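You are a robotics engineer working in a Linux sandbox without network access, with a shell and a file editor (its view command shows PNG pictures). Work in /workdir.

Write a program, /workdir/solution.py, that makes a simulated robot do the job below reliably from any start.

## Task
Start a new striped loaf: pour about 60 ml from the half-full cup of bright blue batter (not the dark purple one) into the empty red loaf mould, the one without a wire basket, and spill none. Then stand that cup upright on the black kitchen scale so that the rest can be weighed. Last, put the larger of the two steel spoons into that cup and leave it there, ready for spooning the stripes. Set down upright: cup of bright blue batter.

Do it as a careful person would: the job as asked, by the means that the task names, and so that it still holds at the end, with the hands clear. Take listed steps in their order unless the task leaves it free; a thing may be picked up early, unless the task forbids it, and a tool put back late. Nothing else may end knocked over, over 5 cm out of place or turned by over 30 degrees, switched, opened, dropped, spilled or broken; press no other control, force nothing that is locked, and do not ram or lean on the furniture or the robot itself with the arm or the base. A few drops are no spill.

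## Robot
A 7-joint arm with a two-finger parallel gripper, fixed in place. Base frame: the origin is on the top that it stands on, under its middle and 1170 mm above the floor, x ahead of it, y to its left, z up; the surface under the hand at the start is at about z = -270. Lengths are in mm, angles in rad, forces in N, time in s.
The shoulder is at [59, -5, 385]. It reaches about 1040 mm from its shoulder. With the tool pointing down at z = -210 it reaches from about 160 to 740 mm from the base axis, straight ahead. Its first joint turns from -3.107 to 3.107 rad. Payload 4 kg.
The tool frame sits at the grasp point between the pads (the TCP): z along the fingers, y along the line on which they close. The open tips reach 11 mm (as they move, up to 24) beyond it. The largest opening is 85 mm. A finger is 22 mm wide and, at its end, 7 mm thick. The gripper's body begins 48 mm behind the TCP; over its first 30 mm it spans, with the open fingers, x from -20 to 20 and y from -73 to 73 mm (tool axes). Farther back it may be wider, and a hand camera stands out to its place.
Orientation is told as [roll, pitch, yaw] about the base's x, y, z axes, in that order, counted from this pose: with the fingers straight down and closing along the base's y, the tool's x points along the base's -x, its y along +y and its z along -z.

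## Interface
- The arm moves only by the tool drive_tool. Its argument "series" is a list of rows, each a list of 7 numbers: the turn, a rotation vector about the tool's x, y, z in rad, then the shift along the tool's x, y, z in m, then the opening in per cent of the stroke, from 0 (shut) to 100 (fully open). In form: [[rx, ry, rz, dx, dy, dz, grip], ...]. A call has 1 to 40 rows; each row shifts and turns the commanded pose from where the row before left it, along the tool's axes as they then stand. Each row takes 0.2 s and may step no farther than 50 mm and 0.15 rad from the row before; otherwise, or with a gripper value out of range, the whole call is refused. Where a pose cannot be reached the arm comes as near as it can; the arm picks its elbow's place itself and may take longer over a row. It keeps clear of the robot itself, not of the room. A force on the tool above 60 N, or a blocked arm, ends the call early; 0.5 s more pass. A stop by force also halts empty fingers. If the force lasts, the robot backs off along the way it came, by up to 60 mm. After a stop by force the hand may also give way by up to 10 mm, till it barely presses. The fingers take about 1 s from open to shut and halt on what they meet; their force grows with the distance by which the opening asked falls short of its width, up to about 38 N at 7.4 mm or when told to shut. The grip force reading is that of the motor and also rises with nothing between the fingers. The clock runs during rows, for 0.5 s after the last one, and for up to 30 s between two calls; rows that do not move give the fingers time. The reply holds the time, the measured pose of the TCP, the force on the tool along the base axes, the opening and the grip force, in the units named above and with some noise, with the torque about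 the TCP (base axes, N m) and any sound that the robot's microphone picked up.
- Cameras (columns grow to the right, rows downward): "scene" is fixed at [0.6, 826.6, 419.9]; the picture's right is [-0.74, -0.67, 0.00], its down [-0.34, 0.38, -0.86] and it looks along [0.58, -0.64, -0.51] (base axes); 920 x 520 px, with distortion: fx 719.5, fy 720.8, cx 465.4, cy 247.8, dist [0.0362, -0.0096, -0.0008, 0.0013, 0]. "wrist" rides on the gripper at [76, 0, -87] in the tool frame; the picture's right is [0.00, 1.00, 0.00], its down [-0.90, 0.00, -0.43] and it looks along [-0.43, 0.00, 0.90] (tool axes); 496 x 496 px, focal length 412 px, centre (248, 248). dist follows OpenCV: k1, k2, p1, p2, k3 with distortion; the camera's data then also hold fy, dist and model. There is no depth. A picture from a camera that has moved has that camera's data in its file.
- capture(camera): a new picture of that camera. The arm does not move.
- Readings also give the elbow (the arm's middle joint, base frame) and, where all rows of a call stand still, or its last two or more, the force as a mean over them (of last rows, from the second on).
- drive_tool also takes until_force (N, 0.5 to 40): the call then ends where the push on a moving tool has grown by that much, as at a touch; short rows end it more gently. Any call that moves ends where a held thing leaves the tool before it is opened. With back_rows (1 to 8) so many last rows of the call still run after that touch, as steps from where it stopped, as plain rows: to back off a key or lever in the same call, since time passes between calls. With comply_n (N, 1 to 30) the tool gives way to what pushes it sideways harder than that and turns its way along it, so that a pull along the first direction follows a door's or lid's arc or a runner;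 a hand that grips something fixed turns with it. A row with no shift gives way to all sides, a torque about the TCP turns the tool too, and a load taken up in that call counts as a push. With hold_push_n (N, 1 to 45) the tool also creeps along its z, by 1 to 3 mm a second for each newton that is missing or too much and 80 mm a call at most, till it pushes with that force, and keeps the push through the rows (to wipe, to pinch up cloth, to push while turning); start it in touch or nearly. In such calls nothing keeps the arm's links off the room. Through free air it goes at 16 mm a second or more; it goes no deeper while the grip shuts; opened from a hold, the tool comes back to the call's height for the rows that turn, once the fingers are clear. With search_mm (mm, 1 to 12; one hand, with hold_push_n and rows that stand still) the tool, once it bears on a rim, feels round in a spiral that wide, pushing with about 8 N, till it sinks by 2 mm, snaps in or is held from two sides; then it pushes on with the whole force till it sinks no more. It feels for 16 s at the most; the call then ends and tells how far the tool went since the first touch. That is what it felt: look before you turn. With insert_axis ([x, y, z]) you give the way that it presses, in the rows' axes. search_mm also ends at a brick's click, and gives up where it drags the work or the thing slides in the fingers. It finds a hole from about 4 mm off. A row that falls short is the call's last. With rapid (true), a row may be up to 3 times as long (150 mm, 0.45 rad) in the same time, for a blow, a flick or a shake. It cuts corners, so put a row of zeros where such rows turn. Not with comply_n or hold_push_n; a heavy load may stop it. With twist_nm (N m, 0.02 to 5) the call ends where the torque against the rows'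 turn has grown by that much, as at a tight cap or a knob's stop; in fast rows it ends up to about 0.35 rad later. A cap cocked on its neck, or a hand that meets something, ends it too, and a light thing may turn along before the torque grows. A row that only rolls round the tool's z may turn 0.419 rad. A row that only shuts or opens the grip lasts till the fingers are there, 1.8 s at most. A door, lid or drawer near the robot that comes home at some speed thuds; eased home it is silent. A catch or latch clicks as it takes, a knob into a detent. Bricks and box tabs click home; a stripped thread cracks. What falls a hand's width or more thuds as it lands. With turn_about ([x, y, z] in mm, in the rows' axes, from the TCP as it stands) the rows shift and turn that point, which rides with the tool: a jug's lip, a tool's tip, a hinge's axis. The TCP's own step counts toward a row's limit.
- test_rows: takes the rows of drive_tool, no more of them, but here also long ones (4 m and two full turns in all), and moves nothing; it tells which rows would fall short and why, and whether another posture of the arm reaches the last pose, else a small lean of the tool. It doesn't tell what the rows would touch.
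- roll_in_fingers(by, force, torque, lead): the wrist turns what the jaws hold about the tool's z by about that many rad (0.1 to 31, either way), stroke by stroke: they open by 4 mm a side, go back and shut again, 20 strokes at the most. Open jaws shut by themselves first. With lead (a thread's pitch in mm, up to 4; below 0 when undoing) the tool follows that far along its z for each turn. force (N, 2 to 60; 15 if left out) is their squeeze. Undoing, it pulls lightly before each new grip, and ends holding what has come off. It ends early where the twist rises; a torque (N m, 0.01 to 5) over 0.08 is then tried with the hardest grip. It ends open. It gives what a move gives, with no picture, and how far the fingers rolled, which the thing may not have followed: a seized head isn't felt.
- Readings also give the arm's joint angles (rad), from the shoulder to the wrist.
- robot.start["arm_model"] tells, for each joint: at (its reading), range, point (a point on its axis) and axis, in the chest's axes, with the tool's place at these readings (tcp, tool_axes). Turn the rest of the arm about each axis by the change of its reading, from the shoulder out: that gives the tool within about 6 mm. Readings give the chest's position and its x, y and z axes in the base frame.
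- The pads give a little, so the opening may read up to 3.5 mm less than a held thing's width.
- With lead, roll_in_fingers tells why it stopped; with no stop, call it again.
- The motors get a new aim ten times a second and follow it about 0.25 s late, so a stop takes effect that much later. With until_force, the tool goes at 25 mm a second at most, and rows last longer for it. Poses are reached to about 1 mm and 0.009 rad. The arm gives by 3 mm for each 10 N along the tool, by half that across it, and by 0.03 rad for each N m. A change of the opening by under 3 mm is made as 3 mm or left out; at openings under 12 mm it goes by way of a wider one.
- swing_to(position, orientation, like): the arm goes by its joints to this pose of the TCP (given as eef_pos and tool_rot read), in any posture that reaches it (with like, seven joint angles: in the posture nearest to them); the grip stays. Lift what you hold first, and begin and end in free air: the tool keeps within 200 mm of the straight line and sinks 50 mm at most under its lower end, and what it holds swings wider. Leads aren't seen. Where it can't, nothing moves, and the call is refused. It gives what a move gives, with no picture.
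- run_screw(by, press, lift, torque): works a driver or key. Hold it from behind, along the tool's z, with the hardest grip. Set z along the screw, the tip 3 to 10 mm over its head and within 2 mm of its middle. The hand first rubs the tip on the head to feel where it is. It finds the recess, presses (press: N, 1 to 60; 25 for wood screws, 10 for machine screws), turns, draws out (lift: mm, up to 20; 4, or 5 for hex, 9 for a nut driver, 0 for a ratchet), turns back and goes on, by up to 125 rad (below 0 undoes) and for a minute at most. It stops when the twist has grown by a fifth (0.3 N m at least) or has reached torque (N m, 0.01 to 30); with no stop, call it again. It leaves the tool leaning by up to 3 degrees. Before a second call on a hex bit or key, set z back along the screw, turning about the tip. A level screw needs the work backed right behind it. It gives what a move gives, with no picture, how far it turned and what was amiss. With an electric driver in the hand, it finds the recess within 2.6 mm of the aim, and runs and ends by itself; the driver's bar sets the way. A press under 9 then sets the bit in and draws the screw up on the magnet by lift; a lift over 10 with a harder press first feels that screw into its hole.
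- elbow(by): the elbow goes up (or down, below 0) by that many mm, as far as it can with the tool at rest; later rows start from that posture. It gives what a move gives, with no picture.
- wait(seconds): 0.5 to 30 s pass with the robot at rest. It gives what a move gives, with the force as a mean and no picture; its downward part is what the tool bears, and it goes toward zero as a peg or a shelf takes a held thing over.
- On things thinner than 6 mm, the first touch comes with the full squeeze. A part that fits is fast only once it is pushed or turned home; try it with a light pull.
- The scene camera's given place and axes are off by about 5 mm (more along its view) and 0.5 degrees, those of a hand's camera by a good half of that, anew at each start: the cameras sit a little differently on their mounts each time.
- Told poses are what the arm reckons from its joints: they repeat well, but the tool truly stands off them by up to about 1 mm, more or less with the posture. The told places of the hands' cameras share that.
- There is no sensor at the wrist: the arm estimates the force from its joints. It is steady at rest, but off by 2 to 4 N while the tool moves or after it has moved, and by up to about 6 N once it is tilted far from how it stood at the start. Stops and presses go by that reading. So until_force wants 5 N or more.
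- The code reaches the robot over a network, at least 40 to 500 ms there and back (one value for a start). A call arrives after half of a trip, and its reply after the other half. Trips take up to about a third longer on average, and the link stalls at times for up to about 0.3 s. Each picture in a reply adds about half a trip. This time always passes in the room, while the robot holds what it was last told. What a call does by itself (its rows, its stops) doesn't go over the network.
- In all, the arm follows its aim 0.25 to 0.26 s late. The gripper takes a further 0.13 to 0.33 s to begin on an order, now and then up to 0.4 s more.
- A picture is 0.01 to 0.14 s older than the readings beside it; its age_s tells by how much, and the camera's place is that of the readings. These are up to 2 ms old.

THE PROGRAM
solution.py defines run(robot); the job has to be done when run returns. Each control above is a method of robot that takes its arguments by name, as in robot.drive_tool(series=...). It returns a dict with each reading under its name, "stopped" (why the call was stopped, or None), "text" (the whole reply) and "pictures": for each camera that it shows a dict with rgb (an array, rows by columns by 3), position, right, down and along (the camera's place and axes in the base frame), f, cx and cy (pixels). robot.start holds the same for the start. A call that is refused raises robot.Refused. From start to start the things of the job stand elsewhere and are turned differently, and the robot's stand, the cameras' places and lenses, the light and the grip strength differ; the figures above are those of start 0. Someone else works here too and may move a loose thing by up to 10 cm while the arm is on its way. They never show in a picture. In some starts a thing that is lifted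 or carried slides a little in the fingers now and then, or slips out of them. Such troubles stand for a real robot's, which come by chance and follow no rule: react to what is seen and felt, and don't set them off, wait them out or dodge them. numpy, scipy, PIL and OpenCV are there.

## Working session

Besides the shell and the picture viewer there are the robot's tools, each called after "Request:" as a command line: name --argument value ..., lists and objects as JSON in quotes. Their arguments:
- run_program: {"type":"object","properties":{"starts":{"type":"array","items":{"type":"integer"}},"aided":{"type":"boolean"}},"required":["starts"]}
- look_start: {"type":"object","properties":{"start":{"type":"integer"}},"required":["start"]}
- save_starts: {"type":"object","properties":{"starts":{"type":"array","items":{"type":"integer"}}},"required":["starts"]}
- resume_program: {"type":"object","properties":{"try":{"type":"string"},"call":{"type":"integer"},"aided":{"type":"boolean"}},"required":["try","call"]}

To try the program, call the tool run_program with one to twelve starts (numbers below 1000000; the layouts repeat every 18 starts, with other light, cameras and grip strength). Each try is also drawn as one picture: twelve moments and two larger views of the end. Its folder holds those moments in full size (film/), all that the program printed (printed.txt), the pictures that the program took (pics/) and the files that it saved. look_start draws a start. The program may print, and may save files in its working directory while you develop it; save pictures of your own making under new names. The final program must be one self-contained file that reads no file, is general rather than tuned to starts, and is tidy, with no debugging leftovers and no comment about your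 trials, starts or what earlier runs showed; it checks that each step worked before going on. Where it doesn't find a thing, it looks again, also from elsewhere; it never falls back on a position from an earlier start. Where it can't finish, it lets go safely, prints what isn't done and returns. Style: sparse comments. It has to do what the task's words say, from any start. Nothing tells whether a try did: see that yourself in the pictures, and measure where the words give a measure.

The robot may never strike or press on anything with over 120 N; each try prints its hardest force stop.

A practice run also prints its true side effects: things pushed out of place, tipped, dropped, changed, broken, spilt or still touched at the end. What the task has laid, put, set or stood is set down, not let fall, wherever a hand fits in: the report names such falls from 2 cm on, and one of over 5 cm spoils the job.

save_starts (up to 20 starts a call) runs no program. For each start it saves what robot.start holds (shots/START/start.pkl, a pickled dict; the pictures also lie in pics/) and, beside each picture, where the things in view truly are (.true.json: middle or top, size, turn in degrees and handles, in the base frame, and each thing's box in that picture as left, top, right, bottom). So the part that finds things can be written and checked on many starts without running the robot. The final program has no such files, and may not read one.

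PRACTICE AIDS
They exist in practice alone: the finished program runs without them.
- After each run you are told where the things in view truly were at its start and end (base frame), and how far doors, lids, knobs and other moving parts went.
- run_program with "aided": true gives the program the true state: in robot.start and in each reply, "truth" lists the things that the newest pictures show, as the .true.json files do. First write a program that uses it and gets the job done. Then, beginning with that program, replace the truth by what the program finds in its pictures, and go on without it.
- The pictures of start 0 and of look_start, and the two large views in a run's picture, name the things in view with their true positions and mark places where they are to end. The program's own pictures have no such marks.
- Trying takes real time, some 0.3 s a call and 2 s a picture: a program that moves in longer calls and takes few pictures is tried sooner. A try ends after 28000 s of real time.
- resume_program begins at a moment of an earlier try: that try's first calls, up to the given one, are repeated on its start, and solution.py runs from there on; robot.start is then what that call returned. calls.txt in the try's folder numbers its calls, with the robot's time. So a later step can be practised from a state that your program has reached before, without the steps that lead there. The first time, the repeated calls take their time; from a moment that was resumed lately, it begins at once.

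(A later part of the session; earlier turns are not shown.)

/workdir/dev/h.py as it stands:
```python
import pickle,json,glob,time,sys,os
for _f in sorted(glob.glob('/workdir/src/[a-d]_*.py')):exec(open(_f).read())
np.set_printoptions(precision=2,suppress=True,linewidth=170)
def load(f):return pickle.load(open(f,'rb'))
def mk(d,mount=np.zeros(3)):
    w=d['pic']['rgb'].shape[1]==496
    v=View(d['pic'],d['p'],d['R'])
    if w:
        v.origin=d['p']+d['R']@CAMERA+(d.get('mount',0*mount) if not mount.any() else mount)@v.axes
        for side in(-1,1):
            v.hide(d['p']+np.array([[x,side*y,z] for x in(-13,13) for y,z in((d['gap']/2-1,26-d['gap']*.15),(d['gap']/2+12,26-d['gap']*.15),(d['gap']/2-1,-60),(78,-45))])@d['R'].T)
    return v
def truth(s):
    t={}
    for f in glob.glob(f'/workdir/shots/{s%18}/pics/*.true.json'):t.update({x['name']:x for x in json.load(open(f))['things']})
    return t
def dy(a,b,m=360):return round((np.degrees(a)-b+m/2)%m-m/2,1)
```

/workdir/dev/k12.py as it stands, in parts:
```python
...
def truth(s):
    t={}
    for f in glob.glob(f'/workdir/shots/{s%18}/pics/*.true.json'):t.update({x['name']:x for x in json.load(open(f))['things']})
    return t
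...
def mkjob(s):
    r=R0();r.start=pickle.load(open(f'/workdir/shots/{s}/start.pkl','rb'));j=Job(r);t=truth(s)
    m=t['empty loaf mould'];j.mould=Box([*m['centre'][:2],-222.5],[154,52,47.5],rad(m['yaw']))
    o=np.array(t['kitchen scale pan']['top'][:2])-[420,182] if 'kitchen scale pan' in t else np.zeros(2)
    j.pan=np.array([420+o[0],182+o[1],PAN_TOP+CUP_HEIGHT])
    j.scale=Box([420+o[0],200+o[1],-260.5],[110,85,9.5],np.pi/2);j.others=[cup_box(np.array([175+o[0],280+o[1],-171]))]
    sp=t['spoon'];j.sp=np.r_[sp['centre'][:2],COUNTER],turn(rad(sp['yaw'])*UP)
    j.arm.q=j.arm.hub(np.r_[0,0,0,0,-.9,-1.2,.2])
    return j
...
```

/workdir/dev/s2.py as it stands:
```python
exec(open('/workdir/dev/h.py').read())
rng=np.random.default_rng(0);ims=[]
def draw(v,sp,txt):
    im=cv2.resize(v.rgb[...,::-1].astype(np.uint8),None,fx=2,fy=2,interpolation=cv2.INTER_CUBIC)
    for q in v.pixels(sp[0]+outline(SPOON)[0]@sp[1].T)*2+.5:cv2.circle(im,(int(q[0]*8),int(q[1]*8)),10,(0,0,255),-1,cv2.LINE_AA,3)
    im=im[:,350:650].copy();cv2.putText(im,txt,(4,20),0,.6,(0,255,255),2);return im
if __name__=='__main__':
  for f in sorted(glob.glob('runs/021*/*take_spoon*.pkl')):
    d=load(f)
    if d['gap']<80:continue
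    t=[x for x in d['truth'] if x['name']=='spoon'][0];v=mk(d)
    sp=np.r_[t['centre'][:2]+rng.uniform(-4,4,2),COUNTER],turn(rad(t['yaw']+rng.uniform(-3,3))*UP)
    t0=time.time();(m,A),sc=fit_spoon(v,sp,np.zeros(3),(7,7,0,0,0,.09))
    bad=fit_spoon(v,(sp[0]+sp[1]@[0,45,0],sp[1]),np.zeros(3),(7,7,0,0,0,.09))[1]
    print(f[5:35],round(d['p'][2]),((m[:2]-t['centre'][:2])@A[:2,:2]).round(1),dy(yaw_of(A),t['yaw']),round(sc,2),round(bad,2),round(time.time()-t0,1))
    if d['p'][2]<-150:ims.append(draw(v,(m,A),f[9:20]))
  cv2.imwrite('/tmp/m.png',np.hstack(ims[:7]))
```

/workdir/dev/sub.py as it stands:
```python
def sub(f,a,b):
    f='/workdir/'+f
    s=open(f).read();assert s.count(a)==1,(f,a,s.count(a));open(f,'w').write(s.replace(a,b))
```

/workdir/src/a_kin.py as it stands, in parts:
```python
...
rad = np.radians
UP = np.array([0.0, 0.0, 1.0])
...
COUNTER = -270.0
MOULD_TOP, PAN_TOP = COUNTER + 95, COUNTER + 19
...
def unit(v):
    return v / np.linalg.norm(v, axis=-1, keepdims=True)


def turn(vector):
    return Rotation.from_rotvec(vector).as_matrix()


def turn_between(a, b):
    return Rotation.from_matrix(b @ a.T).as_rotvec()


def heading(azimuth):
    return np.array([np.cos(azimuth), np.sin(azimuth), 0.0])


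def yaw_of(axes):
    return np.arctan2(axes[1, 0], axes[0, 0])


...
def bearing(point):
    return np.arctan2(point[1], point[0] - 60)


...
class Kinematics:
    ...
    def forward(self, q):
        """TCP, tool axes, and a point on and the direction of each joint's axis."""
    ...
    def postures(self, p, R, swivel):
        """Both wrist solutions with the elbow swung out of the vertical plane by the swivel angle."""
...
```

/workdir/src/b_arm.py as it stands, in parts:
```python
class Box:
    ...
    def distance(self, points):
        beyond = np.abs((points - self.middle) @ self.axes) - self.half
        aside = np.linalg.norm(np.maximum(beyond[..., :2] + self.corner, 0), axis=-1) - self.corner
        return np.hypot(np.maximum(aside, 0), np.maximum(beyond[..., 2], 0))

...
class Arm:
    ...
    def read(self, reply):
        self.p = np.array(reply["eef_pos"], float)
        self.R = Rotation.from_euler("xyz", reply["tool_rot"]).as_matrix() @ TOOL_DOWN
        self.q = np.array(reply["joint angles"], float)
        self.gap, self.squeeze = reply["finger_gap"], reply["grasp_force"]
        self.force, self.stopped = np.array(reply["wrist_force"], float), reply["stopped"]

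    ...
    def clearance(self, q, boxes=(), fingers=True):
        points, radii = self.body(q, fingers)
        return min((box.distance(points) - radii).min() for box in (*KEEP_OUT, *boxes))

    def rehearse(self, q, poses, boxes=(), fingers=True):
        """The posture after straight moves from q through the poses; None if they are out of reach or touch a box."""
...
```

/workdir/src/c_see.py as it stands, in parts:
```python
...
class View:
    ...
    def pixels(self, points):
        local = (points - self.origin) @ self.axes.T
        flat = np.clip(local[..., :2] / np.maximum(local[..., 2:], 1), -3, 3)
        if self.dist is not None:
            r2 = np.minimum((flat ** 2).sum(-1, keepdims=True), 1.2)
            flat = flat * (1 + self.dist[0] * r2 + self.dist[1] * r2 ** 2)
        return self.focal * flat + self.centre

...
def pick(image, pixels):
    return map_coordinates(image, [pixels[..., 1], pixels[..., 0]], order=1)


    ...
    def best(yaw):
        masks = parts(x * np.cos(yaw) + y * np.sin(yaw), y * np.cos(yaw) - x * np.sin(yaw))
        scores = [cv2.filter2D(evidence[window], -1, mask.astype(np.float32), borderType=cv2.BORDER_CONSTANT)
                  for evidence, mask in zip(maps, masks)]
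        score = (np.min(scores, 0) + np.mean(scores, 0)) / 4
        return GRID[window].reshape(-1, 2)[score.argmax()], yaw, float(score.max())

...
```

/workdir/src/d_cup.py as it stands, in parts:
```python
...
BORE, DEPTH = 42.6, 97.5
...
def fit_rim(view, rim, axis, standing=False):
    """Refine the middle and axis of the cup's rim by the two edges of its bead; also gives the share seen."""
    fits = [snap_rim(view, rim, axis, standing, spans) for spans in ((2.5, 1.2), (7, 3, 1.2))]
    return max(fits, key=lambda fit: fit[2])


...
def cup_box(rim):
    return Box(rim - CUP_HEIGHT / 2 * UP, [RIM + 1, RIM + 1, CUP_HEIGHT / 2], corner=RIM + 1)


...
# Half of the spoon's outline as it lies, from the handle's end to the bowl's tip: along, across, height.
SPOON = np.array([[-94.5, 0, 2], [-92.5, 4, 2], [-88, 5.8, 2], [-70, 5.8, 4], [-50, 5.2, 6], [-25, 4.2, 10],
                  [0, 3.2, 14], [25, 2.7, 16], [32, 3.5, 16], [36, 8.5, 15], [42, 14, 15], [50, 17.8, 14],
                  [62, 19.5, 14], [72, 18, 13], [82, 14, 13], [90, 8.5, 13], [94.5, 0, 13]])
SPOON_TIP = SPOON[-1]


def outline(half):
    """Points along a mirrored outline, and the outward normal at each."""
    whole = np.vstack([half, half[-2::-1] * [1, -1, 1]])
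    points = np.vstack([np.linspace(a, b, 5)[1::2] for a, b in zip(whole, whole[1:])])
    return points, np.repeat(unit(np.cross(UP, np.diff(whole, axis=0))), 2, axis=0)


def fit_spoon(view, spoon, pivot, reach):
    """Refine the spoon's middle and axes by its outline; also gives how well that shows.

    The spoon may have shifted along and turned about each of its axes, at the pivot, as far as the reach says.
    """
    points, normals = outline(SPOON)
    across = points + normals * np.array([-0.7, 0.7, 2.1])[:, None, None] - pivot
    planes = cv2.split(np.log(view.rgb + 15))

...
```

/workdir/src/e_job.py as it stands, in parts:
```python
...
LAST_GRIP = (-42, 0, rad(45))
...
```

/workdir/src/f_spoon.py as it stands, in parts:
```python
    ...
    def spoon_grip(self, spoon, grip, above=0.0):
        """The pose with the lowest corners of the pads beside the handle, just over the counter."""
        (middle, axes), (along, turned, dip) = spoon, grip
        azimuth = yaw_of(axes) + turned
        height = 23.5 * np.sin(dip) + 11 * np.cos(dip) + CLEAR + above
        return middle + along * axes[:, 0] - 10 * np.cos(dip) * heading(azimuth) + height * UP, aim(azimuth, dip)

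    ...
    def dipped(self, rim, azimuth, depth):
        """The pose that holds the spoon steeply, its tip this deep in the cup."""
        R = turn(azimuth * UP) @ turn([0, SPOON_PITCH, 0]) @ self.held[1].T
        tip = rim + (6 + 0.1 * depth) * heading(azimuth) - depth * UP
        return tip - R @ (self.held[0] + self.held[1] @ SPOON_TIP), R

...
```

View /tmp/m.png

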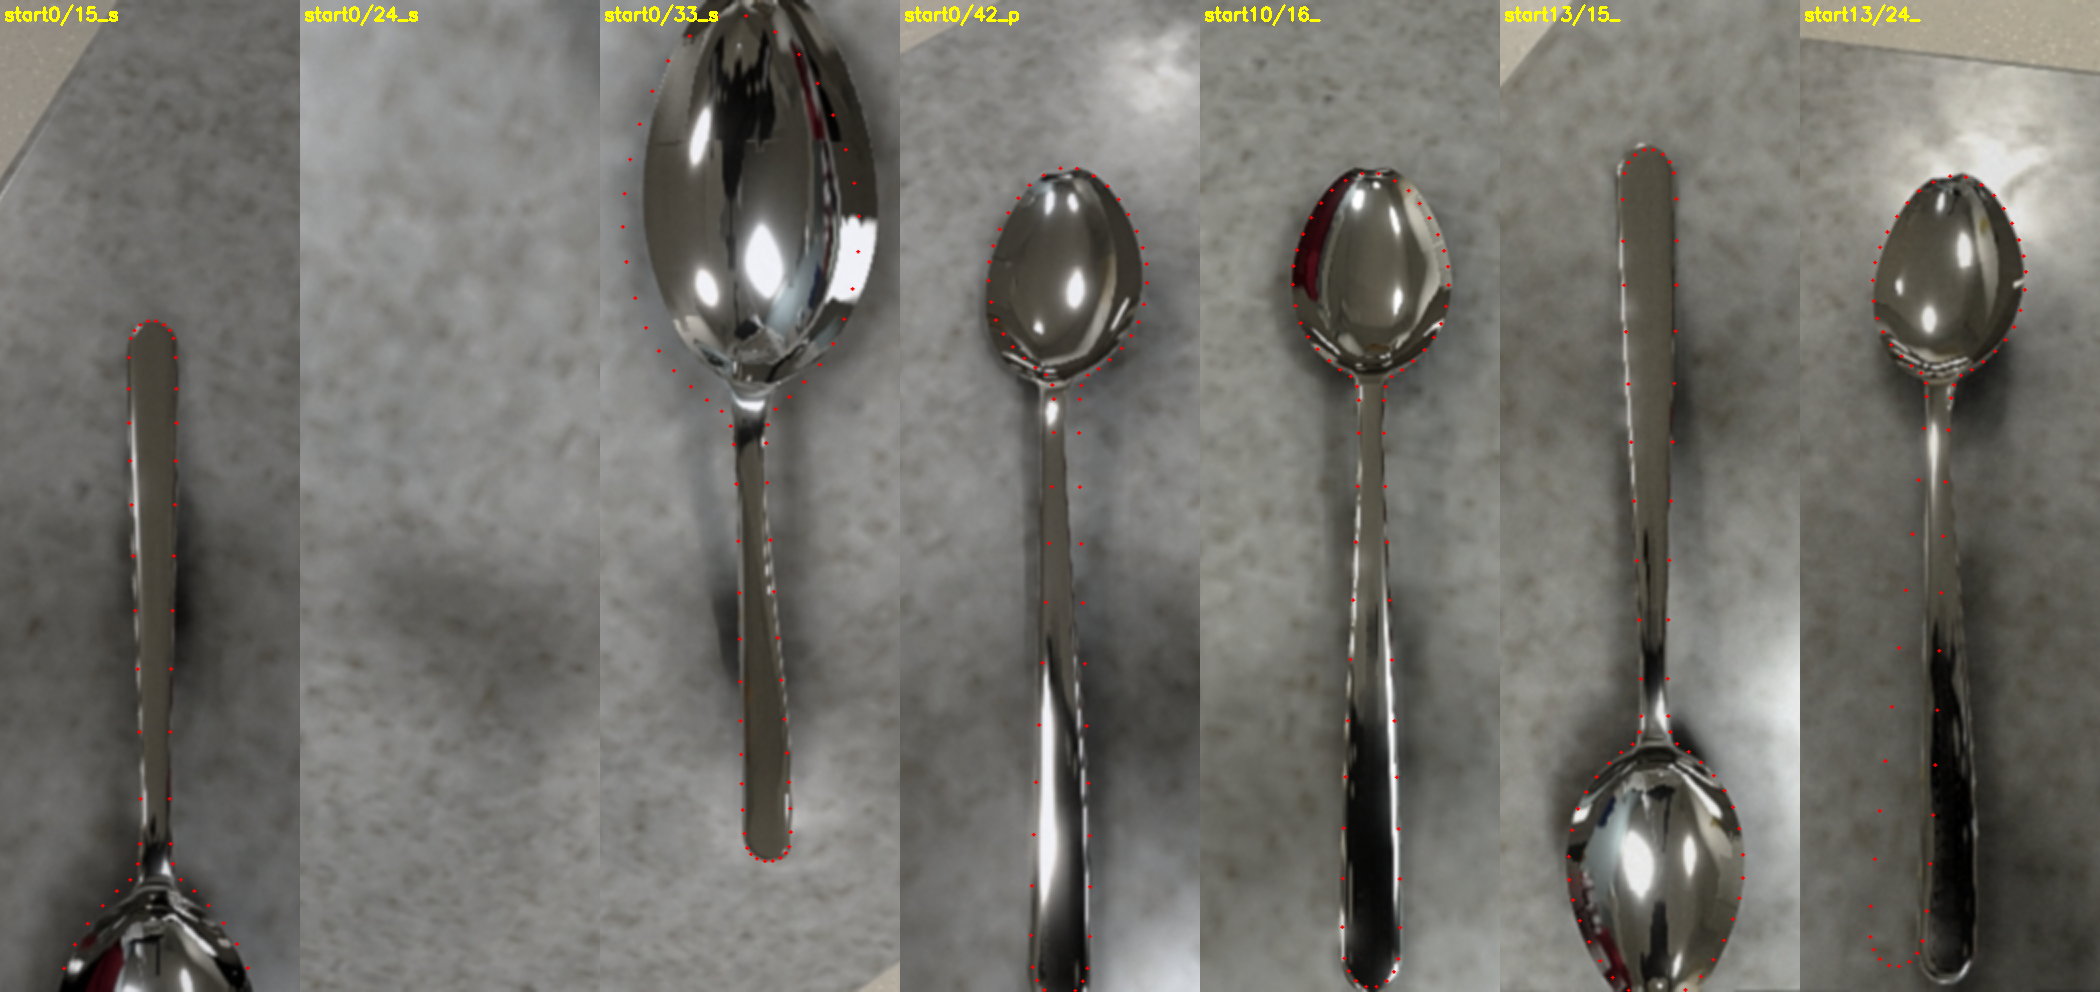

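```bash
cd /workdir && grep -E '^# (shift|find_spoon|dip)' runs/021_start{0,5,13,15}/moves.txt; grep -v '^#' runs/021_start0/moves.txt | grep -E 'spoon' | grep -oE 'gap [0-9.]+ [0-9.]+' | cut -c5- | uniq | paste -sd'|'; python3 - <<'E'
exec(open('/workdir/dev/sub.py').read())
s=open('src/d_cup.py').read()
a=s.index('def outline(');b=s.index('def fit_spoon')
s=s[:a]+'''def outline(half):
    """Points 5 mm apart along a mirrored outline, and the outward normal at each."""
    whole = np.vstack([half, half[-2::-1] * [1, -1, 1]])
    lengths = np.r_[0, np.linalg.norm(np.diff(whole, axis=0), axis=1).cumsum()]
    before, after = (np.column_stack([np.interp(np.arange(2, lengths[-1], 5) + shift, lengths, k) for k in whole.T])
                     for shift in (-1, 1))
    return (before + after) / 2, unit(np.cross(UP, after - before))


'''+s[b:]
open('src/d_cup.py','w').write(s)
E
cat > dev/s3.py <<'E'
__name__='x'
exec(open('/workdir/dev/s2.py').read())
files=[f for s in (0,5,7,10,13,15) for f in sorted(glob.glob(f'runs/021_start{s}/*take_spoon*.pkl'))[:3]]+glob.glob('runs/018_start0/0[67]*.pkl')+[g for s in(2,14,1,4) for g in glob.glob(f'runs/019_start{s}/19*.pkl')]
data=[]
for f in files:
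    d=load(f);s=int(f.split('start')[1].split('/')[0]);t=truth(s)['spoon'];v=mk(d)
    sp=np.r_[t['centre'][:2],COUNTER],turn(rad(t['yaw'])*UP)
    sp,sc=fit_spoon(v,sp,np.zeros(3),(3,2,0,0,0,.02));data.append([v,sp,cv2.split(np.log(v.rgb+15)),t]);print(round(sc,2),end=' ')
def total():
    P,N=outline(SPOON);A=P+N*np.array([-.7,.7,2.1])[:,None,None];T=0
    for v,sp,planes,t in data:
        px=v.pixels(sp[0]+A@sp[1].T);i,o,b=np.stack([pick(p,px) for p in planes],-1)
        e,n=(np.minimum(np.abs(a-o).mean(-1),.3) for a in(i,b));seen=pick(v.clear,px).min(0)
        T+=((e-.6*n)*seen).sum()/len(P)/.3
    return T/len(data)
for it in range(3):
    for k in range(len(SPOON)):
        for c,steps in((2,(-2,-1,-.5,.5,1,2)),(1,(-.6,-.3,.3,.6)),(0,(-1,-.5,.5,1))):
            if c==1 and k in(0,len(SPOON)-1):continue
            if c==0 and k not in(0,1,7,8,9,len(SPOON)-1,len(SPOON)-2):continue
            x0=SPOON[k,c];best=(total()+2e-4,x0)
            for s in steps:SPOON[k,c]=x0+s;best=max(best,(total(),x0+s))
            SPOON[k,c]=best[1]
    for d in data:d[1]=fit_spoon(d[0],d[1],np.zeros(3),(1,.5,0,0,0,.01))[0]
    print(total());print(SPOON.T.round(1))
print(np.array([((d[1][0][:2]-d[3]['centre'][:2])@d[1][1][:2,:2]) for d in data]).T.round(1))
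E
python3 dev/s3.py
```

```text
runs/021_start0/moves.txt:# find_spoon [686. 528.] -2.71 0.59
runs/021_start0/moves.txt:# shift 0.0 0 [ 400.  480. -270.] 0 [180.  46.]
runs/021_start0/moves.txt:# find_spoon [400. 482.] -2.72 0.65
runs/021_start0/moves.txt:# shift 0.0 1 [ 400.  480. -270.] -149 [ 0. 90.]
runs/021_start0/moves.txt:# find_spoon [324. 504.] -2.44 0.67
runs/021_start0/moves.txt:# shift 0.0 1 [ 400.  480. -270.] -165 [ 0. 90.]
runs/021_start0/moves.txt:# find_spoon [400. 480.] 0.94 0.66
runs/021_start5/moves.txt:# find_spoon [676. 528.] -3.11 0.62
runs/021_start5/moves.txt:# shift 24.0 0 [ 400.  480. -270.] 0 [180.  46.]
runs/021_start5/moves.txt:# find_spoon [398. 492.] -3.0 0.66
runs/021_start5/moves.txt:# shift 0.0 1 [ 400.  480. -270.] -133 [ 0. 90.]
runs/021_start5/moves.txt:# find_spoon [402. 484.] 0.98 0.68
runs/021_start5/moves.txt:# dip 142.46107403498593 [ 1.24  1.21  0.91  2.08  1.59 -0.48  0.06]
runs/021_start13/moves.txt:# find_spoon [496. 532.] -2.41 0.69
runs/021_start13/moves.txt:# shift 0.0 0.75 [ 340.  480. -270.] -122 [180.  70.]
runs/021_start13/moves.txt:# find_spoon [342. 478.] 1.73 0.67
runs/021_start13/moves.txt:# dip 142.24278789517703 [-1.96 -1.22 -2.22  2.03  1.63 -0.5   0.06]
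runs/021_start15/moves.txt:# find_spoon [534. 564.] -0.38 0.69
runs/021_start15/moves.txt:# shift 24.0 1 [ 400.  480. -270.] 53 [ 0. 58.]
runs/021_start15/moves.txt:# find_spoon [402. 480.] 0.54 0.62
runs/021_start15/moves.txt:# dip 142.07908816059367 [ 1.23  1.21  0.91  2.07  1.6  -0.48  0.06]
85.1 0.0|85.1 0.1|85.1 0.0|31.9 0.1|31.9 0.0|31.9 0.1|31.9 0.0|7.6 37.6|7.6 37.5|7.6 38.0|7.6 38.4|7.6 37.8|7.6 38.2|7.6 37.7|7.6 37.3|35.1 0.1|35.5 0.0|84.7 0.0|84.7 0.1|84.7 0.0|84.7 0.2|84.7 0.1|31.5 0.1|31.9 0.1|31.5 0.1|0.0 30.7|0.0 30.3|0.0 30.5|0.0 30.6|0.0 30.8|0.0 30.3|34.8 0.1|85.1 0.1|85.1 0.0|85.1 0.1|85.1 0.0|85.1 0.1|32.5 0.0|32.5 0.1|32.5 0.0|7.6 37.0|7.6 37.5|7.6 37.7|7.6 37.6|7.6 37.9|7.6 37.7|7.6 37.4|7.6 38.0|34.8 0.0|85.1 0.0|85.1 0.1|85.1 0.0|85.1 0.1|85.1 0.2|85.1 0.1|85.1 0.0|31.9 0.1|31.9 0.0|31.9 0.1|10.4 37.1|2.9 32.6|0.0 30.4
0.54 0.62 0.75 0.48 0.56 0.57 0.61 0.64 0.66 0.59 0.65 0.67 0.6 0.6 0.65 0.54 0.66 0.62 0.55 0.58 0.46 0.52 0.58 0.5 0.54866135
[[-94.5 -92.5 -88.  -70.  -50.  -25.    0.   24.   32.   36.   42.   50.   62.   72.   82.   90.   94. ]
 [  0.    4.    5.8   5.8   5.2   4.5   3.2   2.7   3.5   8.5  14.   18.1  19.8  18.   14.    8.5   0. ]
 [  2.    2.    2.    4.    6.   10.   14.   16.   16.   15.   15.   14.   14.   14.   14.   14.   13.5]]
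0.5596419
[[-94.5 -92.5 -88.  -70.  -50.  -25.    0.   23.   32.   36.   42.   50.   62.   72.   82.   90.   94. ]
 [  0.    4.    6.1   5.8   5.2   4.5   3.2   2.7   3.5   8.5  14.3  18.1  19.8  18.   14.    8.5   0. ]
 [  2.    2.    2.    4.    6.5   9.5  14.   15.5  16.   15.   15.   14.   14.   14.   14.5  14.   13.5]]
0.5677031
[[-94.5 -92.5 -88.  -70.  -50.  -25.    0.   22.   32.   36.   42.   50.   62.   72.   82.   90.   94. ]
 [  0.    4.    6.1   6.1   5.2   4.5   3.2   2.7   3.5   8.5  14.3  18.1  19.8  18.   14.3   8.5   0. ]
 [  2.    2.    2.    4.    6.5   9.5  14.   15.5  16.   15.   15.   14.   14.   14.5  14.5  14.   13.5]]
[[ 0.   3.  -1.9  1.7  1.7  0.1 -0.1  1.3  1.2  0.2  0.1 -0.6  1.2 -0.  -0.3  0.9  0.5  1.3  4.2  2.8  0.5  0.8 -0.3  3. ]
 [ 0.3  0.6  0.7 -0.5 -0.5 -0.2 -0.6 -0.5 -0.3  0.5  0.2  0.2  0.8  0.5  0.5  0.5  0.2 -0.3  0.8  2.  -0.4  1.9  0.1 -0.9]]
```

```bash
cd /workdir && cat > dev/disp.py <<'E'
exec(open('/workdir/dev/h.py').read())
ims=[]
for f in sys.argv[1:]:
    d=load(f);v=mk(d);s=int(f.split('start')[1].split('/')[0]);P=np.array(truth(s)['kitchen scale pan']['top'])
    u,w=np.meshgrid(np.arange(-50,50,.5),np.arange(80,125,.5))
    im=cv2.remap(v.rgb,v.pixels(P+np.stack([-u,w,0*u],-1)).astype(np.float32),None,cv2.INTER_CUBIC)[...,::-1].clip(0,255).astype(np.uint8).copy()
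    cv2.putText(im,f[5:].replace('start','s')[:10],(2,12),0,.45,(0,255,255),1);ims.append(im)
while len(ims)%6:ims.append(0*ims[0])
cv2.imwrite('/tmp/m.png',np.vstack([np.hstack(ims[i:i+6]) for i in range(0,len(ims),6)]))
E
python3 dev/disp.py runs/021_start{0,3,5,7,10,13,15}/*[0-9]_locate_cup_w.pkl $(for s in 5 7 13 15; do ls runs/021_start$s/*run_w.pkl | head -1; done)
```

```text
(no output)
```

View /tmp/m.png

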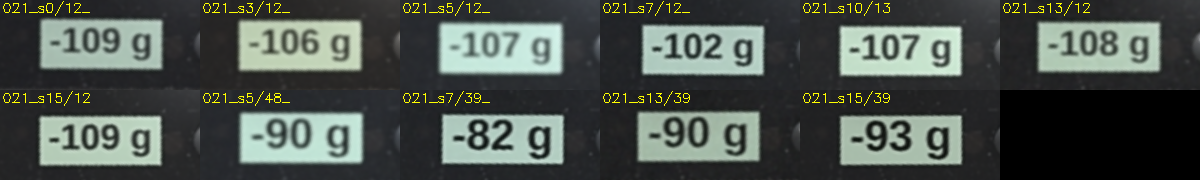

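```bash
cd /workdir && for s in 5 7; do grep -A12 '^# dip' runs/021_start$s/moves.txt | grep -v '^#' | cut -c1-110; done; python3 - <<'E'
exec(open('/workdir/dev/sub.py').read())
s=open('src/d_cup.py').read()
a=s.index('SPOON = np.array');b=s.index('SPOON_TIP')
s=s[:a]+'''SPOON = np.array([[-94.5, 0, 2], [-92.5, 4, 2], [-88, 6, 2], [-70, 6, 4], [-50, 5.2, 6.5], [-25, 4.5, 9.5],
                  [0, 3.2, 14], [22, 2.7, 15.5], [32, 3.5, 16], [36, 8.5, 15], [42, 14.3, 15], [50, 18.1, 14],
                  [62, 19.8, 14], [72, 18, 14], [82, 14.3, 14], [90, 8.5, 14], [94, 0, 13.5]])
'''+s[b:]
open('src/d_cup.py','w').write(s)
E
cat > dev/s4.py <<'E'
__name__='x'
exec(open('/workdir/dev/s2.py').read())
for s in (5,7,13,15,10):
    fs=sorted(glob.glob(f'runs/021_start{s}/*_w.pkl'))
    k=[i for i,f in enumerate(fs) if 'put_spoon.take_spoon' in f][0]
    d=load(fs[k+1]);v=mk(d);t=[x for x in d['truth'] if x['name']=='spoon'][0]
    sp=np.r_[t['centre'][:2]+rng.uniform(-4,4,2),COUNTER],turn(rad(t['yaw']+rng.uniform(-3,3))*UP)
    t0=time.time();sp,sc=fit_spoon(v,sp,np.array([0,0,10.]),(6,6,0,.42,0,.075))
    print(s,'lying',((sp[0][:2]-t['centre'][:2])@sp[1][:2,:2]).round(1),dy(yaw_of(sp[1]),t['yaw']),'roll',np.degrees(np.arcsin(sp[1][2,1])).round(),round(sc,2),round(time.time()-t0,1))
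    ims.append(draw(v,sp,f'{s} lying'))
    d=load(fs[k+3]);held=h0=d['R'].T@(sp[0]-d['p']),d['R'].T@sp[1]
    for f in fs[k+3:k+9]:
        d=load(f);v=mk(d);t0=time.time()
        sp,sc=fit_spoon(v,(d['p']+d['R']@held[0],d['R']@held[1]),np.array([-42,0,7.]),(8,2,0,.21,.3,.025))
        held=d['R'].T@(sp[0]-d['p']),d['R'].T@sp[1]
        print('   ',f.split('/')[-1][:2],d['gap'],'tip',((held[0]+held[1]@SPOON_TIP-h0[0]-h0[1]@SPOON_TIP)@h0[1]).round(1),np.degrees(h0[1].T@turn_between(h0[1],held[1])).round(1),round(sc,2),round(time.time()-t0,1),end=' ')
        if d['R'][:,2]@heading(0)*0+d['R'][2,0]<0:
            c=[x for x in d['truth'] if x['name']=='cup of blue batter']
            if c:
                r0=np.r_[c[0]['centre'][:2],PAN_TOP+99];r,_,seen=fit_rim(v,r0+[2,2,0],UP,True);print('rim',(r-r0).round(1),round(seen,2),'off',round(fit_rim(v,r0+[25,-10,0],UP,True)[2],2),end='')
            if f==fs[k+6]:ims.append(draw(v,sp,f'{s} hover'))
        print()
cv2.imwrite('/tmp/m.png',cv2.resize(np.hstack(ims[:8]),None,fx=.7,fy=.7,interpolation=cv2.INTER_AREA))
E
python3 dev/s4.py
```

```text
206.7 put_spoon [358.6 785.6 129.8] q[ 1.31  1.4   0.26  1.36  0.06 -1.06 -0.1 ] F[1.3 0.2 0.1] gap 10.0 44.8 
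209.3 put_spoon [ 52.2 952.1 452.4] q[ 1.59  1.39  0.37  0.71  0.08 -1.07 -0.07] F[ 4.   0.5 -2. ] gap 10.0 44
212.3 put_spoon [-22.9 956.6 264.7] q[ 1.59  1.39  0.38  0.71  0.84 -0.77  0.  ] F[ 4.6 -1.8 -2.1] gap 10.0 44
215.5 put_spoon [ 50.1 926.8 126. ] q[ 1.6   1.4   0.41  0.7   1.58 -0.48  0.07] F[ 2.   0.6 -1.7] gap 10.0 44
218.1 put_spoon [399.6 607.1 -11.1] q[ 1.39  1.29  0.6   1.4   1.6  -0.44  0.09] F[-2.   1.8 -2.5] gap 10.0 45
220.6 put_spoon [455.5 157.5  22.9] q[ 1.19  1.16  0.84  2.08  1.6  -0.4   0.08] F[-2.1  2.6 -0.3] gap 10.0 44
222.7 put_spoon [453.1 160.5  -9.8] q[ 1.19  1.25  0.8   2.06  1.45 -0.4   0.17] F[-3.6  3.3  0. ] gap 10.0 45
225.2 put_spoon [449.2 163.8 -62.2] q[ 1.2   1.38  0.76  2.    1.3  -0.41  0.22] F[-3.2  3.3 -0.8] gap 9.6 44.
165.9 put_spoon [359.1 784.9 131.5] q[ 1.28  1.4   0.2   1.36  0.05 -1.07 -0.05] F[ 0.   7.8 -0.5] gap 10.5 21
168.5 put_spoon [ 57.2 950.8 457.5] q[ 1.59  1.4   0.36  0.7   0.06 -1.08 -0.05] F[-0.4  8.8 -0.1] gap 10.5 22
172.0 put_spoon [-41.9 944.1 248. ] q[ 1.59  1.4   0.37  0.7   0.97 -0.8  -0.35] F[-0.4  7.2  0.8] gap 10.5 21
175.3 put_spoon [ 53.7 900.7  94.6] q[ 1.61  1.41  0.44  0.7   1.8  -0.55 -0.64] F[-1.4  4.7 -0.7] gap 10.5 21
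177.9 put_spoon [363.  572.1 -27.6] q[ 1.47  1.31  0.68  1.41  1.84 -0.54 -0.66] F[ 0.7  3.8 -0.2] gap 10.5 21
180.7 put_spoon [385.5 145.4  23.6] q[ 1.32  1.19  0.89  2.14  1.86 -0.5  -0.65] F[-0.5  2.6 -1.1] gap 10.5 21
182.5 put_spoon [384.6 147.6  -8.1] q[ 1.3   1.25  0.82  2.11  1.77 -0.46 -0.63] F[-0.8  1.8 -0.8] gap 10.5 22
184.9 put_spoon [381.7 152.7 -61.5] q[ 1.26  1.35  0.71  2.04  1.63 -0.39 -0.56] F[-1.1  1.1 -0.5] gap 10.5 21
5 lying [-0.5  2.9] 0.1 roll 15.0 0.58 1.1
    35 10.0 tip [-1.7  5.4 -0.6] [-3.   0.2  1.8] 0.66 4.5 
    36 10.0 tip [-1.6  5.2 -0.4] [-2.5  0.1  1.7] 0.64 4.3 
    37 10.0 tip [-1.4  5.4 -0.7] [-2.9  0.2  1.8] 0.79 4.2 
    38 10.0 tip [-2.6  8.4  0.3] [ 3.7 -0.   3.4] 0.64 4.3 rim [-0.3 -0.4  0. ] 0.44 off 0.14
    40 10.0 tip [-1.2  6.9 -0.4] [5.5 0.3 2.4] 0.62 4.3 rim [-0.3 -0.   0. ] 0.61 off 0.17
    41 9.6 tip [-2.2  9.1 -0.8] [0.7 0.3 4. ] 0.59 3.9 rim [-0.2 -0.4  0. ] 0.82 off 0.1
7 lying [ 0.9 -0.7] -0.7 roll -4.0 0.67 0.7
    26 10.5 tip [-6.1  2.8  7. ] [-5.5 -3.  -0.2] 0.59 4.1 
    27 10.5 tip [-1.5  3.2  0.5] [ 3.5 -0.2 -0.3] 0.68 3.9 
    28 10.5 tip [-1.5  3.5  0.4] [-0.2 -0.2  0.4] 0.84 4.0 
    29 10.5 tip [-1.8  4.8  0. ] [-0.  -0.   1.1] 0.74 4.1 rim [0.8 0.1 0. ] 0.39 off 0.14
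    31 10.5 tip [-0.7  5.  -0.5] [0.3 0.2 1.2] 0.71 4.1 rim [0.9 0.4 0. ] 0.59 off 0.15
    32 10.5 tip [-2.9  5.4  1.4] [-0.8 -0.6  1.5] 0.68 4.1 rim [0.5 0.5 0. ] 0.83 off 0.11
13 lying [ 2.1 -4.7] 0.3 roll -22.0 0.51 0.8
    26 10.4 tip [-5.5 -3.1  3.9] [ 4.1 -1.7 -1.7] 0.65 4.2 
    27 10.4 tip [-2.5 -3.2  0.2] [ 7.8 -0.2 -1.9] 0.75 3.8 
    28 10.4 tip [-3.8 -3.6  0.8] [ 7.8 -0.4 -2.1] 0.78 4.2 
    29 9.9 tip [-5.1 -6.3 -0.6] [-1.7  0.2 -2.5] 0.57 4.2 rim [-0.5  0.1  0. ] 0.42 off 0.14
    31 9.9 tip [-4.3 -6.3 -1.8] [-1.6  0.7 -2.5] 0.55 4.4 rim [-0.4  0.2  0. ] 0.52 off 0.17
    32 9.9 tip [-7.6 -6.8  1.7] [-8.7 -0.6 -4. ] 0.51 4.4 rim [-0.5 -0.1  0. ] 0.83 off 0.11
15 lying [0.2 3.2] 0.4 roll 16.0 0.71 0.9
    26 10.4 tip [-0.3  5.4 -1. ] [-5.4  0.3  1.2] 0.7 4.0 
    27 10.4 tip [-2.1  6.5  0.6] [-1.8 -0.3  1.8] 0.77 3.9 
    28 10.4 tip [-0.   6.  -1.3] [-2.8  0.5  1.8] 0.84 3.8 
    29 10.4 tip [-1.5  7.3 -1. ] [-4.2  0.3  2.2] 0.62 3.8 rim [-0.8 -0.9  0. ] 0.34 off 0.28
    31 10.4 tip [-1.6  7.7 -1.9] [-4.7  0.7  2.5] 0.67 4.2 rim [-0.8 -0.2  0. ] 0.53 off 0.14
    32 10.4 tip [-1.4  8.1 -2. ] [-6.   0.7  2.8] 0.62 4.3 rim [-0.6 -0.2  0. ] 0.93 off 0.13
10 lying [ 0.  -0.5] -0.3 roll -3.0 0.74 0.9
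    18 10.4 tip [0.1 0.6 2. ] [-5.9 -0.8 -1.1] 0.64 4.1 
    19 10.4 tip [-0.4  0.9  1.4] [-0.9 -0.6 -0.9] 0.73 3.9 
    20 10.4 tip [-1.2  1.4  2.2] [-2.3 -1.  -0.4] 0.75 4.5 
```

View /tmp/m.png

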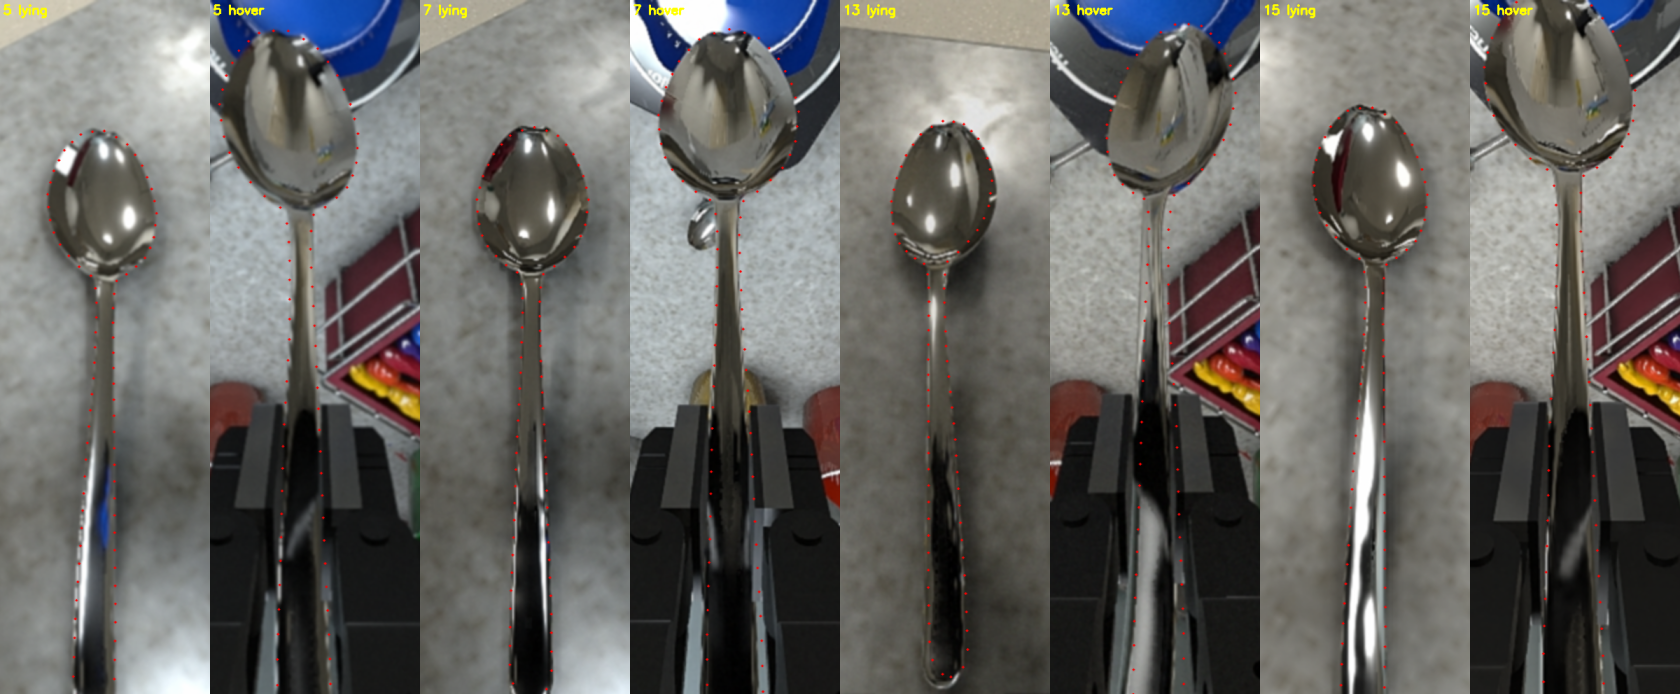

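```bash
cd /workdir
cat > dev/k14.py <<'E'
__name__='x'
exec(open('/workdir/dev/k12.py').read())
for s in (0,1,9,13):
    j=mkjob(s);a=j.arm;sp=np.array([400,480,COUNTER]),turn(bearing((400,480))*UP)
    p,R=j.spoon_grip(sp,LAST_GRIP);j.held=R.T@(sp[0]-p),R.T@sp[1]
    a.load=[[*(j.held[0]+j.held[1]@SPOON[k]*[1,0,1]),20] for k in (12,)]
    boxes=j.boxes()+[cup_box(j.pan)]
    for H in (60,130):
        q0=a.postures(*j.spoon_grip(sp,LAST_GRIP,H))[0];a.q=q0;print(s,j.pan,H,q0)
        out=[]
        for az in bearing(j.pan)+rad(np.arange(-20,130,15)):
            for hv in a.postures(*j.dipped(j.pan,az,-30)):
                q=a.rehearse(hv,[j.dipped(j.pan,az,DEPTH)])
                if q is None:continue
                way=np.linspace(q0,hv,14);T=np.array([(lambda f:f[0]+f[1]@a.load[0][:3])(a.kin.forward(x)) for x in way])
                out.append((round(np.abs(hv-q0).sum(),1),round(np.degrees(az-bearing(j.pan))),round(min(a.clearance(x) for x in way)),round(min(min(b.distance(T).min() for b in boxes)-20,999)),T.max(0).round(),T.min(0).round(),hv))
        for o in sorted(out,key=lambda o:o[0])[:5]:print('   ',*o)
E
python3 dev/k14.py
```

```text
0 [ 420.  182. -152.] 60 [ 1.02  1.69  0.07  1.76 -0.   -1.1  -0.1 ]
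    4.2 115 21 12 [436. 537. -93.] [ 355.  176. -201.] [ 1.22  1.23  0.9   2.08  1.53 -0.48  0.11]
    4.5 100 21 10 [436. 542. -93.] [ 335.  174. -202.] [ 1.22  1.23  0.9   2.03  1.81 -0.5  -0.4 ]
    5.0 85 21 9 [436. 549. -93.] [ 320.  173. -199.] [ 1.2   1.24  0.9   1.97  2.02 -0.57 -0.85]
    5.3 70 21 9 [436. 556. -93.] [ 314.  172. -196.] [ 1.18  1.24  0.9   1.93  2.15 -0.66 -1.2 ]
    5.4 -20 -20 -8 [570. 531. -93.] [ 410.   80. -240.] [ 0.98  1.25  0.89  1.82 -1.09  1.13  0.62]
0 [ 420.  182. -152.] 130 [ 1.02  1.53  0.08  1.94  0.01 -1.11 -0.1 ]
    3.8 115 44 16 [436. 534. -93.] [ 352.  176. -164.] [ 1.22  1.23  0.9   2.08  1.53 -0.48  0.11]
    4.1 100 45 14 [436. 539. -93.] [ 332.  174. -166.] [ 1.22  1.23  0.9   2.03  1.81 -0.5  -0.4 ]
    4.6 85 43 13 [436. 545. -93.] [ 318.  173. -165.] [ 1.2   1.24  0.9   1.97  2.02 -0.57 -0.85]
    5.0 70 39 13 [436. 552. -93.] [ 312.  172. -161.] [ 1.18  1.24  0.9   1.93  2.15 -0.66 -1.2 ]
    5.2 55 35 14 [436. 557. -93.] [ 313.  172. -154.] [ 1.15  1.24  0.9   1.88  2.21 -0.76 -1.49]
1 [ 370.  232. -152.] 60 [ 1.02  1.69  0.07  1.76 -0.   -1.1  -0.1 ]
    4.4 115 18 12 [436. 542. -93.] [ 312.  227. -198.] [ 1.23  1.09  0.61  2.12  1.37 -0.19  0.36]
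    4.4 115 21 7 [436. 540. -93.] [ 316.  227. -202.] [ 1.4   1.23  0.89  2.13  1.44 -0.48  0.2 ]
    4.6 100 21 8 [436. 546. -93.] [ 295.  225. -204.] [ 1.41  1.23  0.9   2.08  1.72 -0.49 -0.32]
    5.1 85 21 10 [436. 553. -93.] [ 278.  223. -201.] [ 1.39  1.23  0.9   2.03  1.95 -0.55 -0.78]
    5.1 100 20 11 [436. 553. -93.] [ 254.  225. -201.] [ 1.23  1.09  0.62  2.07  2.05 -0.21 -0.57]
1 [ 370.  232. -152.] 130 [ 1.02  1.53  0.08  1.94  0.01 -1.11 -0.1 ]
    4.1 115 18 17 [436. 537. -93.] [ 306.  227. -158.] [ 1.23  1.09  0.61  2.12  1.37 -0.19  0.36]
    4.1 115 64 12 [436. 537. -93.] [ 313.  227. -164.] [ 1.4   1.23  0.89  2.13  1.44 -0.48  0.2 ]
    4.2 100 64 12 [436. 542. -93.] [ 291.  225. -167.] [ 1.41  1.23  0.9   2.08  1.72 -0.49 -0.32]
    4.7 100 20 17 [436. 549. -93.] [ 248.  225. -163.] [ 1.23  1.09  0.62  2.07  2.05 -0.21 -0.57]
    4.8 55 5 12 [502. 531. -93.] [ 370.  222. -168.] [ 1.17  1.1   0.61  1.93 -0.59  0.54  1.37]
9 [ 420.  232. -152.] 60 [ 1.02  1.69  0.07  1.76 -0.   -1.1  -0.1 ]
    4.2 115 21 10 [436. 547. -93.] [ 330.  227. -200.] [ 1.3   1.23  0.9   2.    1.66 -0.48 -0.03]
    4.7 100 21 9 [436. 554. -93.] [ 310.  225. -200.] [ 1.3   1.24  0.9   1.94  1.92 -0.52 -0.52]
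    5.1 85 21 8 [436. 561. -93.] [ 296.  223. -196.] [ 1.28  1.24  0.9   1.89  2.11 -0.6  -0.94]
    5.3 -20 -20 12 [570. 531. -93.] [ 410.  130. -240.] [ 1.06  1.26  0.89  1.73 -1.06  1.17  0.55]
    5.4 -5 -20 13 [567. 531. -93.] [ 411.  146. -240.] [ 1.09  1.26  0.89  1.72 -0.99  1.12  0.73]
9 [ 420.  232. -152.] 130 [ 1.02  1.53  0.08  1.94  0.01 -1.11 -0.1 ]
    3.8 115 64 14 [436. 543. -93.] [ 327.  227. -164.] [ 1.3   1.23  0.9   2.    1.66 -0.48 -0.03]
    4.3 100 64 13 [436. 550. -93.] [ 307.  225. -166.] [ 1.3   1.24  0.9   1.94  1.92 -0.52 -0.52]
    4.9 85 61 12 [436. 557. -93.] [ 294.  223. -164.] [ 1.28  1.24  0.9   1.89  2.11 -0.6  -0.94]
    5.2 70 57 12 [436. 565. -93.] [ 289.  222. -159.] [ 1.26  1.25  0.9   1.84  2.22 -0.7  -1.28]
    5.3 -20 -20 16 [565. 531. -93.] [ 410.  124. -188.] [ 1.06  1.26  0.89  1.73 -1.06  1.17  0.55]
13 [ 420.  182. -152.] 60 [-1.88 -1.75 -2.74  1.75  0.03 -1.09 -0.55]
    3.9 100 21 14 [436. 534. -93.] [ 373.  174. -206.] [-1.97 -1.24 -2.23  1.98  1.83 -0.52 -0.4 ]
    4.1 85 21 13 [436. 537. -93.] [ 358.  173. -208.] [-1.99 -1.25 -2.23  1.93  2.04 -0.58 -0.83]
    4.2 115 21 16 [436. 532. -93.] [ 391.  176. -201.] [-1.98 -1.24 -2.23  2.03  1.57 -0.49  0.11]
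    4.5 70 21 12 [436. 541. -93.] [ 349.  172. -206.] [-2.01 -1.25 -2.23  1.88  2.16 -0.68 -1.18]
    4.7 55 21 12 [436. 547. -93.] [ 347.  172. -201.] [-2.04 -1.25 -2.23  1.84  2.23 -0.78 -1.47]
13 [ 420.  182. -152.] 130 [-1.87 -1.6  -2.71  1.93  0.1  -1.12 -0.58]
    3.5 100 51 18 [436. 531. -93.] [ 367.  174. -165.] [-1.97 -1.24 -2.23  1.98  1.83 -0.52 -0.4 ]
    3.7 85 49 17 [436. 534. -93.] [ 352.  173. -168.] [-1.99 -1.25 -2.23  1.93  2.04 -0.58 -0.83]
    3.8 115 49 20 [436. 531. -93.] [ 386.  176. -158.] [-1.98 -1.24 -2.23  2.03  1.57 -0.49  0.11]
    4.1 70 45 17 [436. 537. -93.] [ 344.  172. -167.] [-2.01 -1.25 -2.23  1.88  2.16 -0.68 -1.18]
    4.4 55 41 16 [436. 540. -93.] [ 342.  172. -163.] [-2.04 -1.25 -2.23  1.84  2.23 -0.78 -1.47]
```

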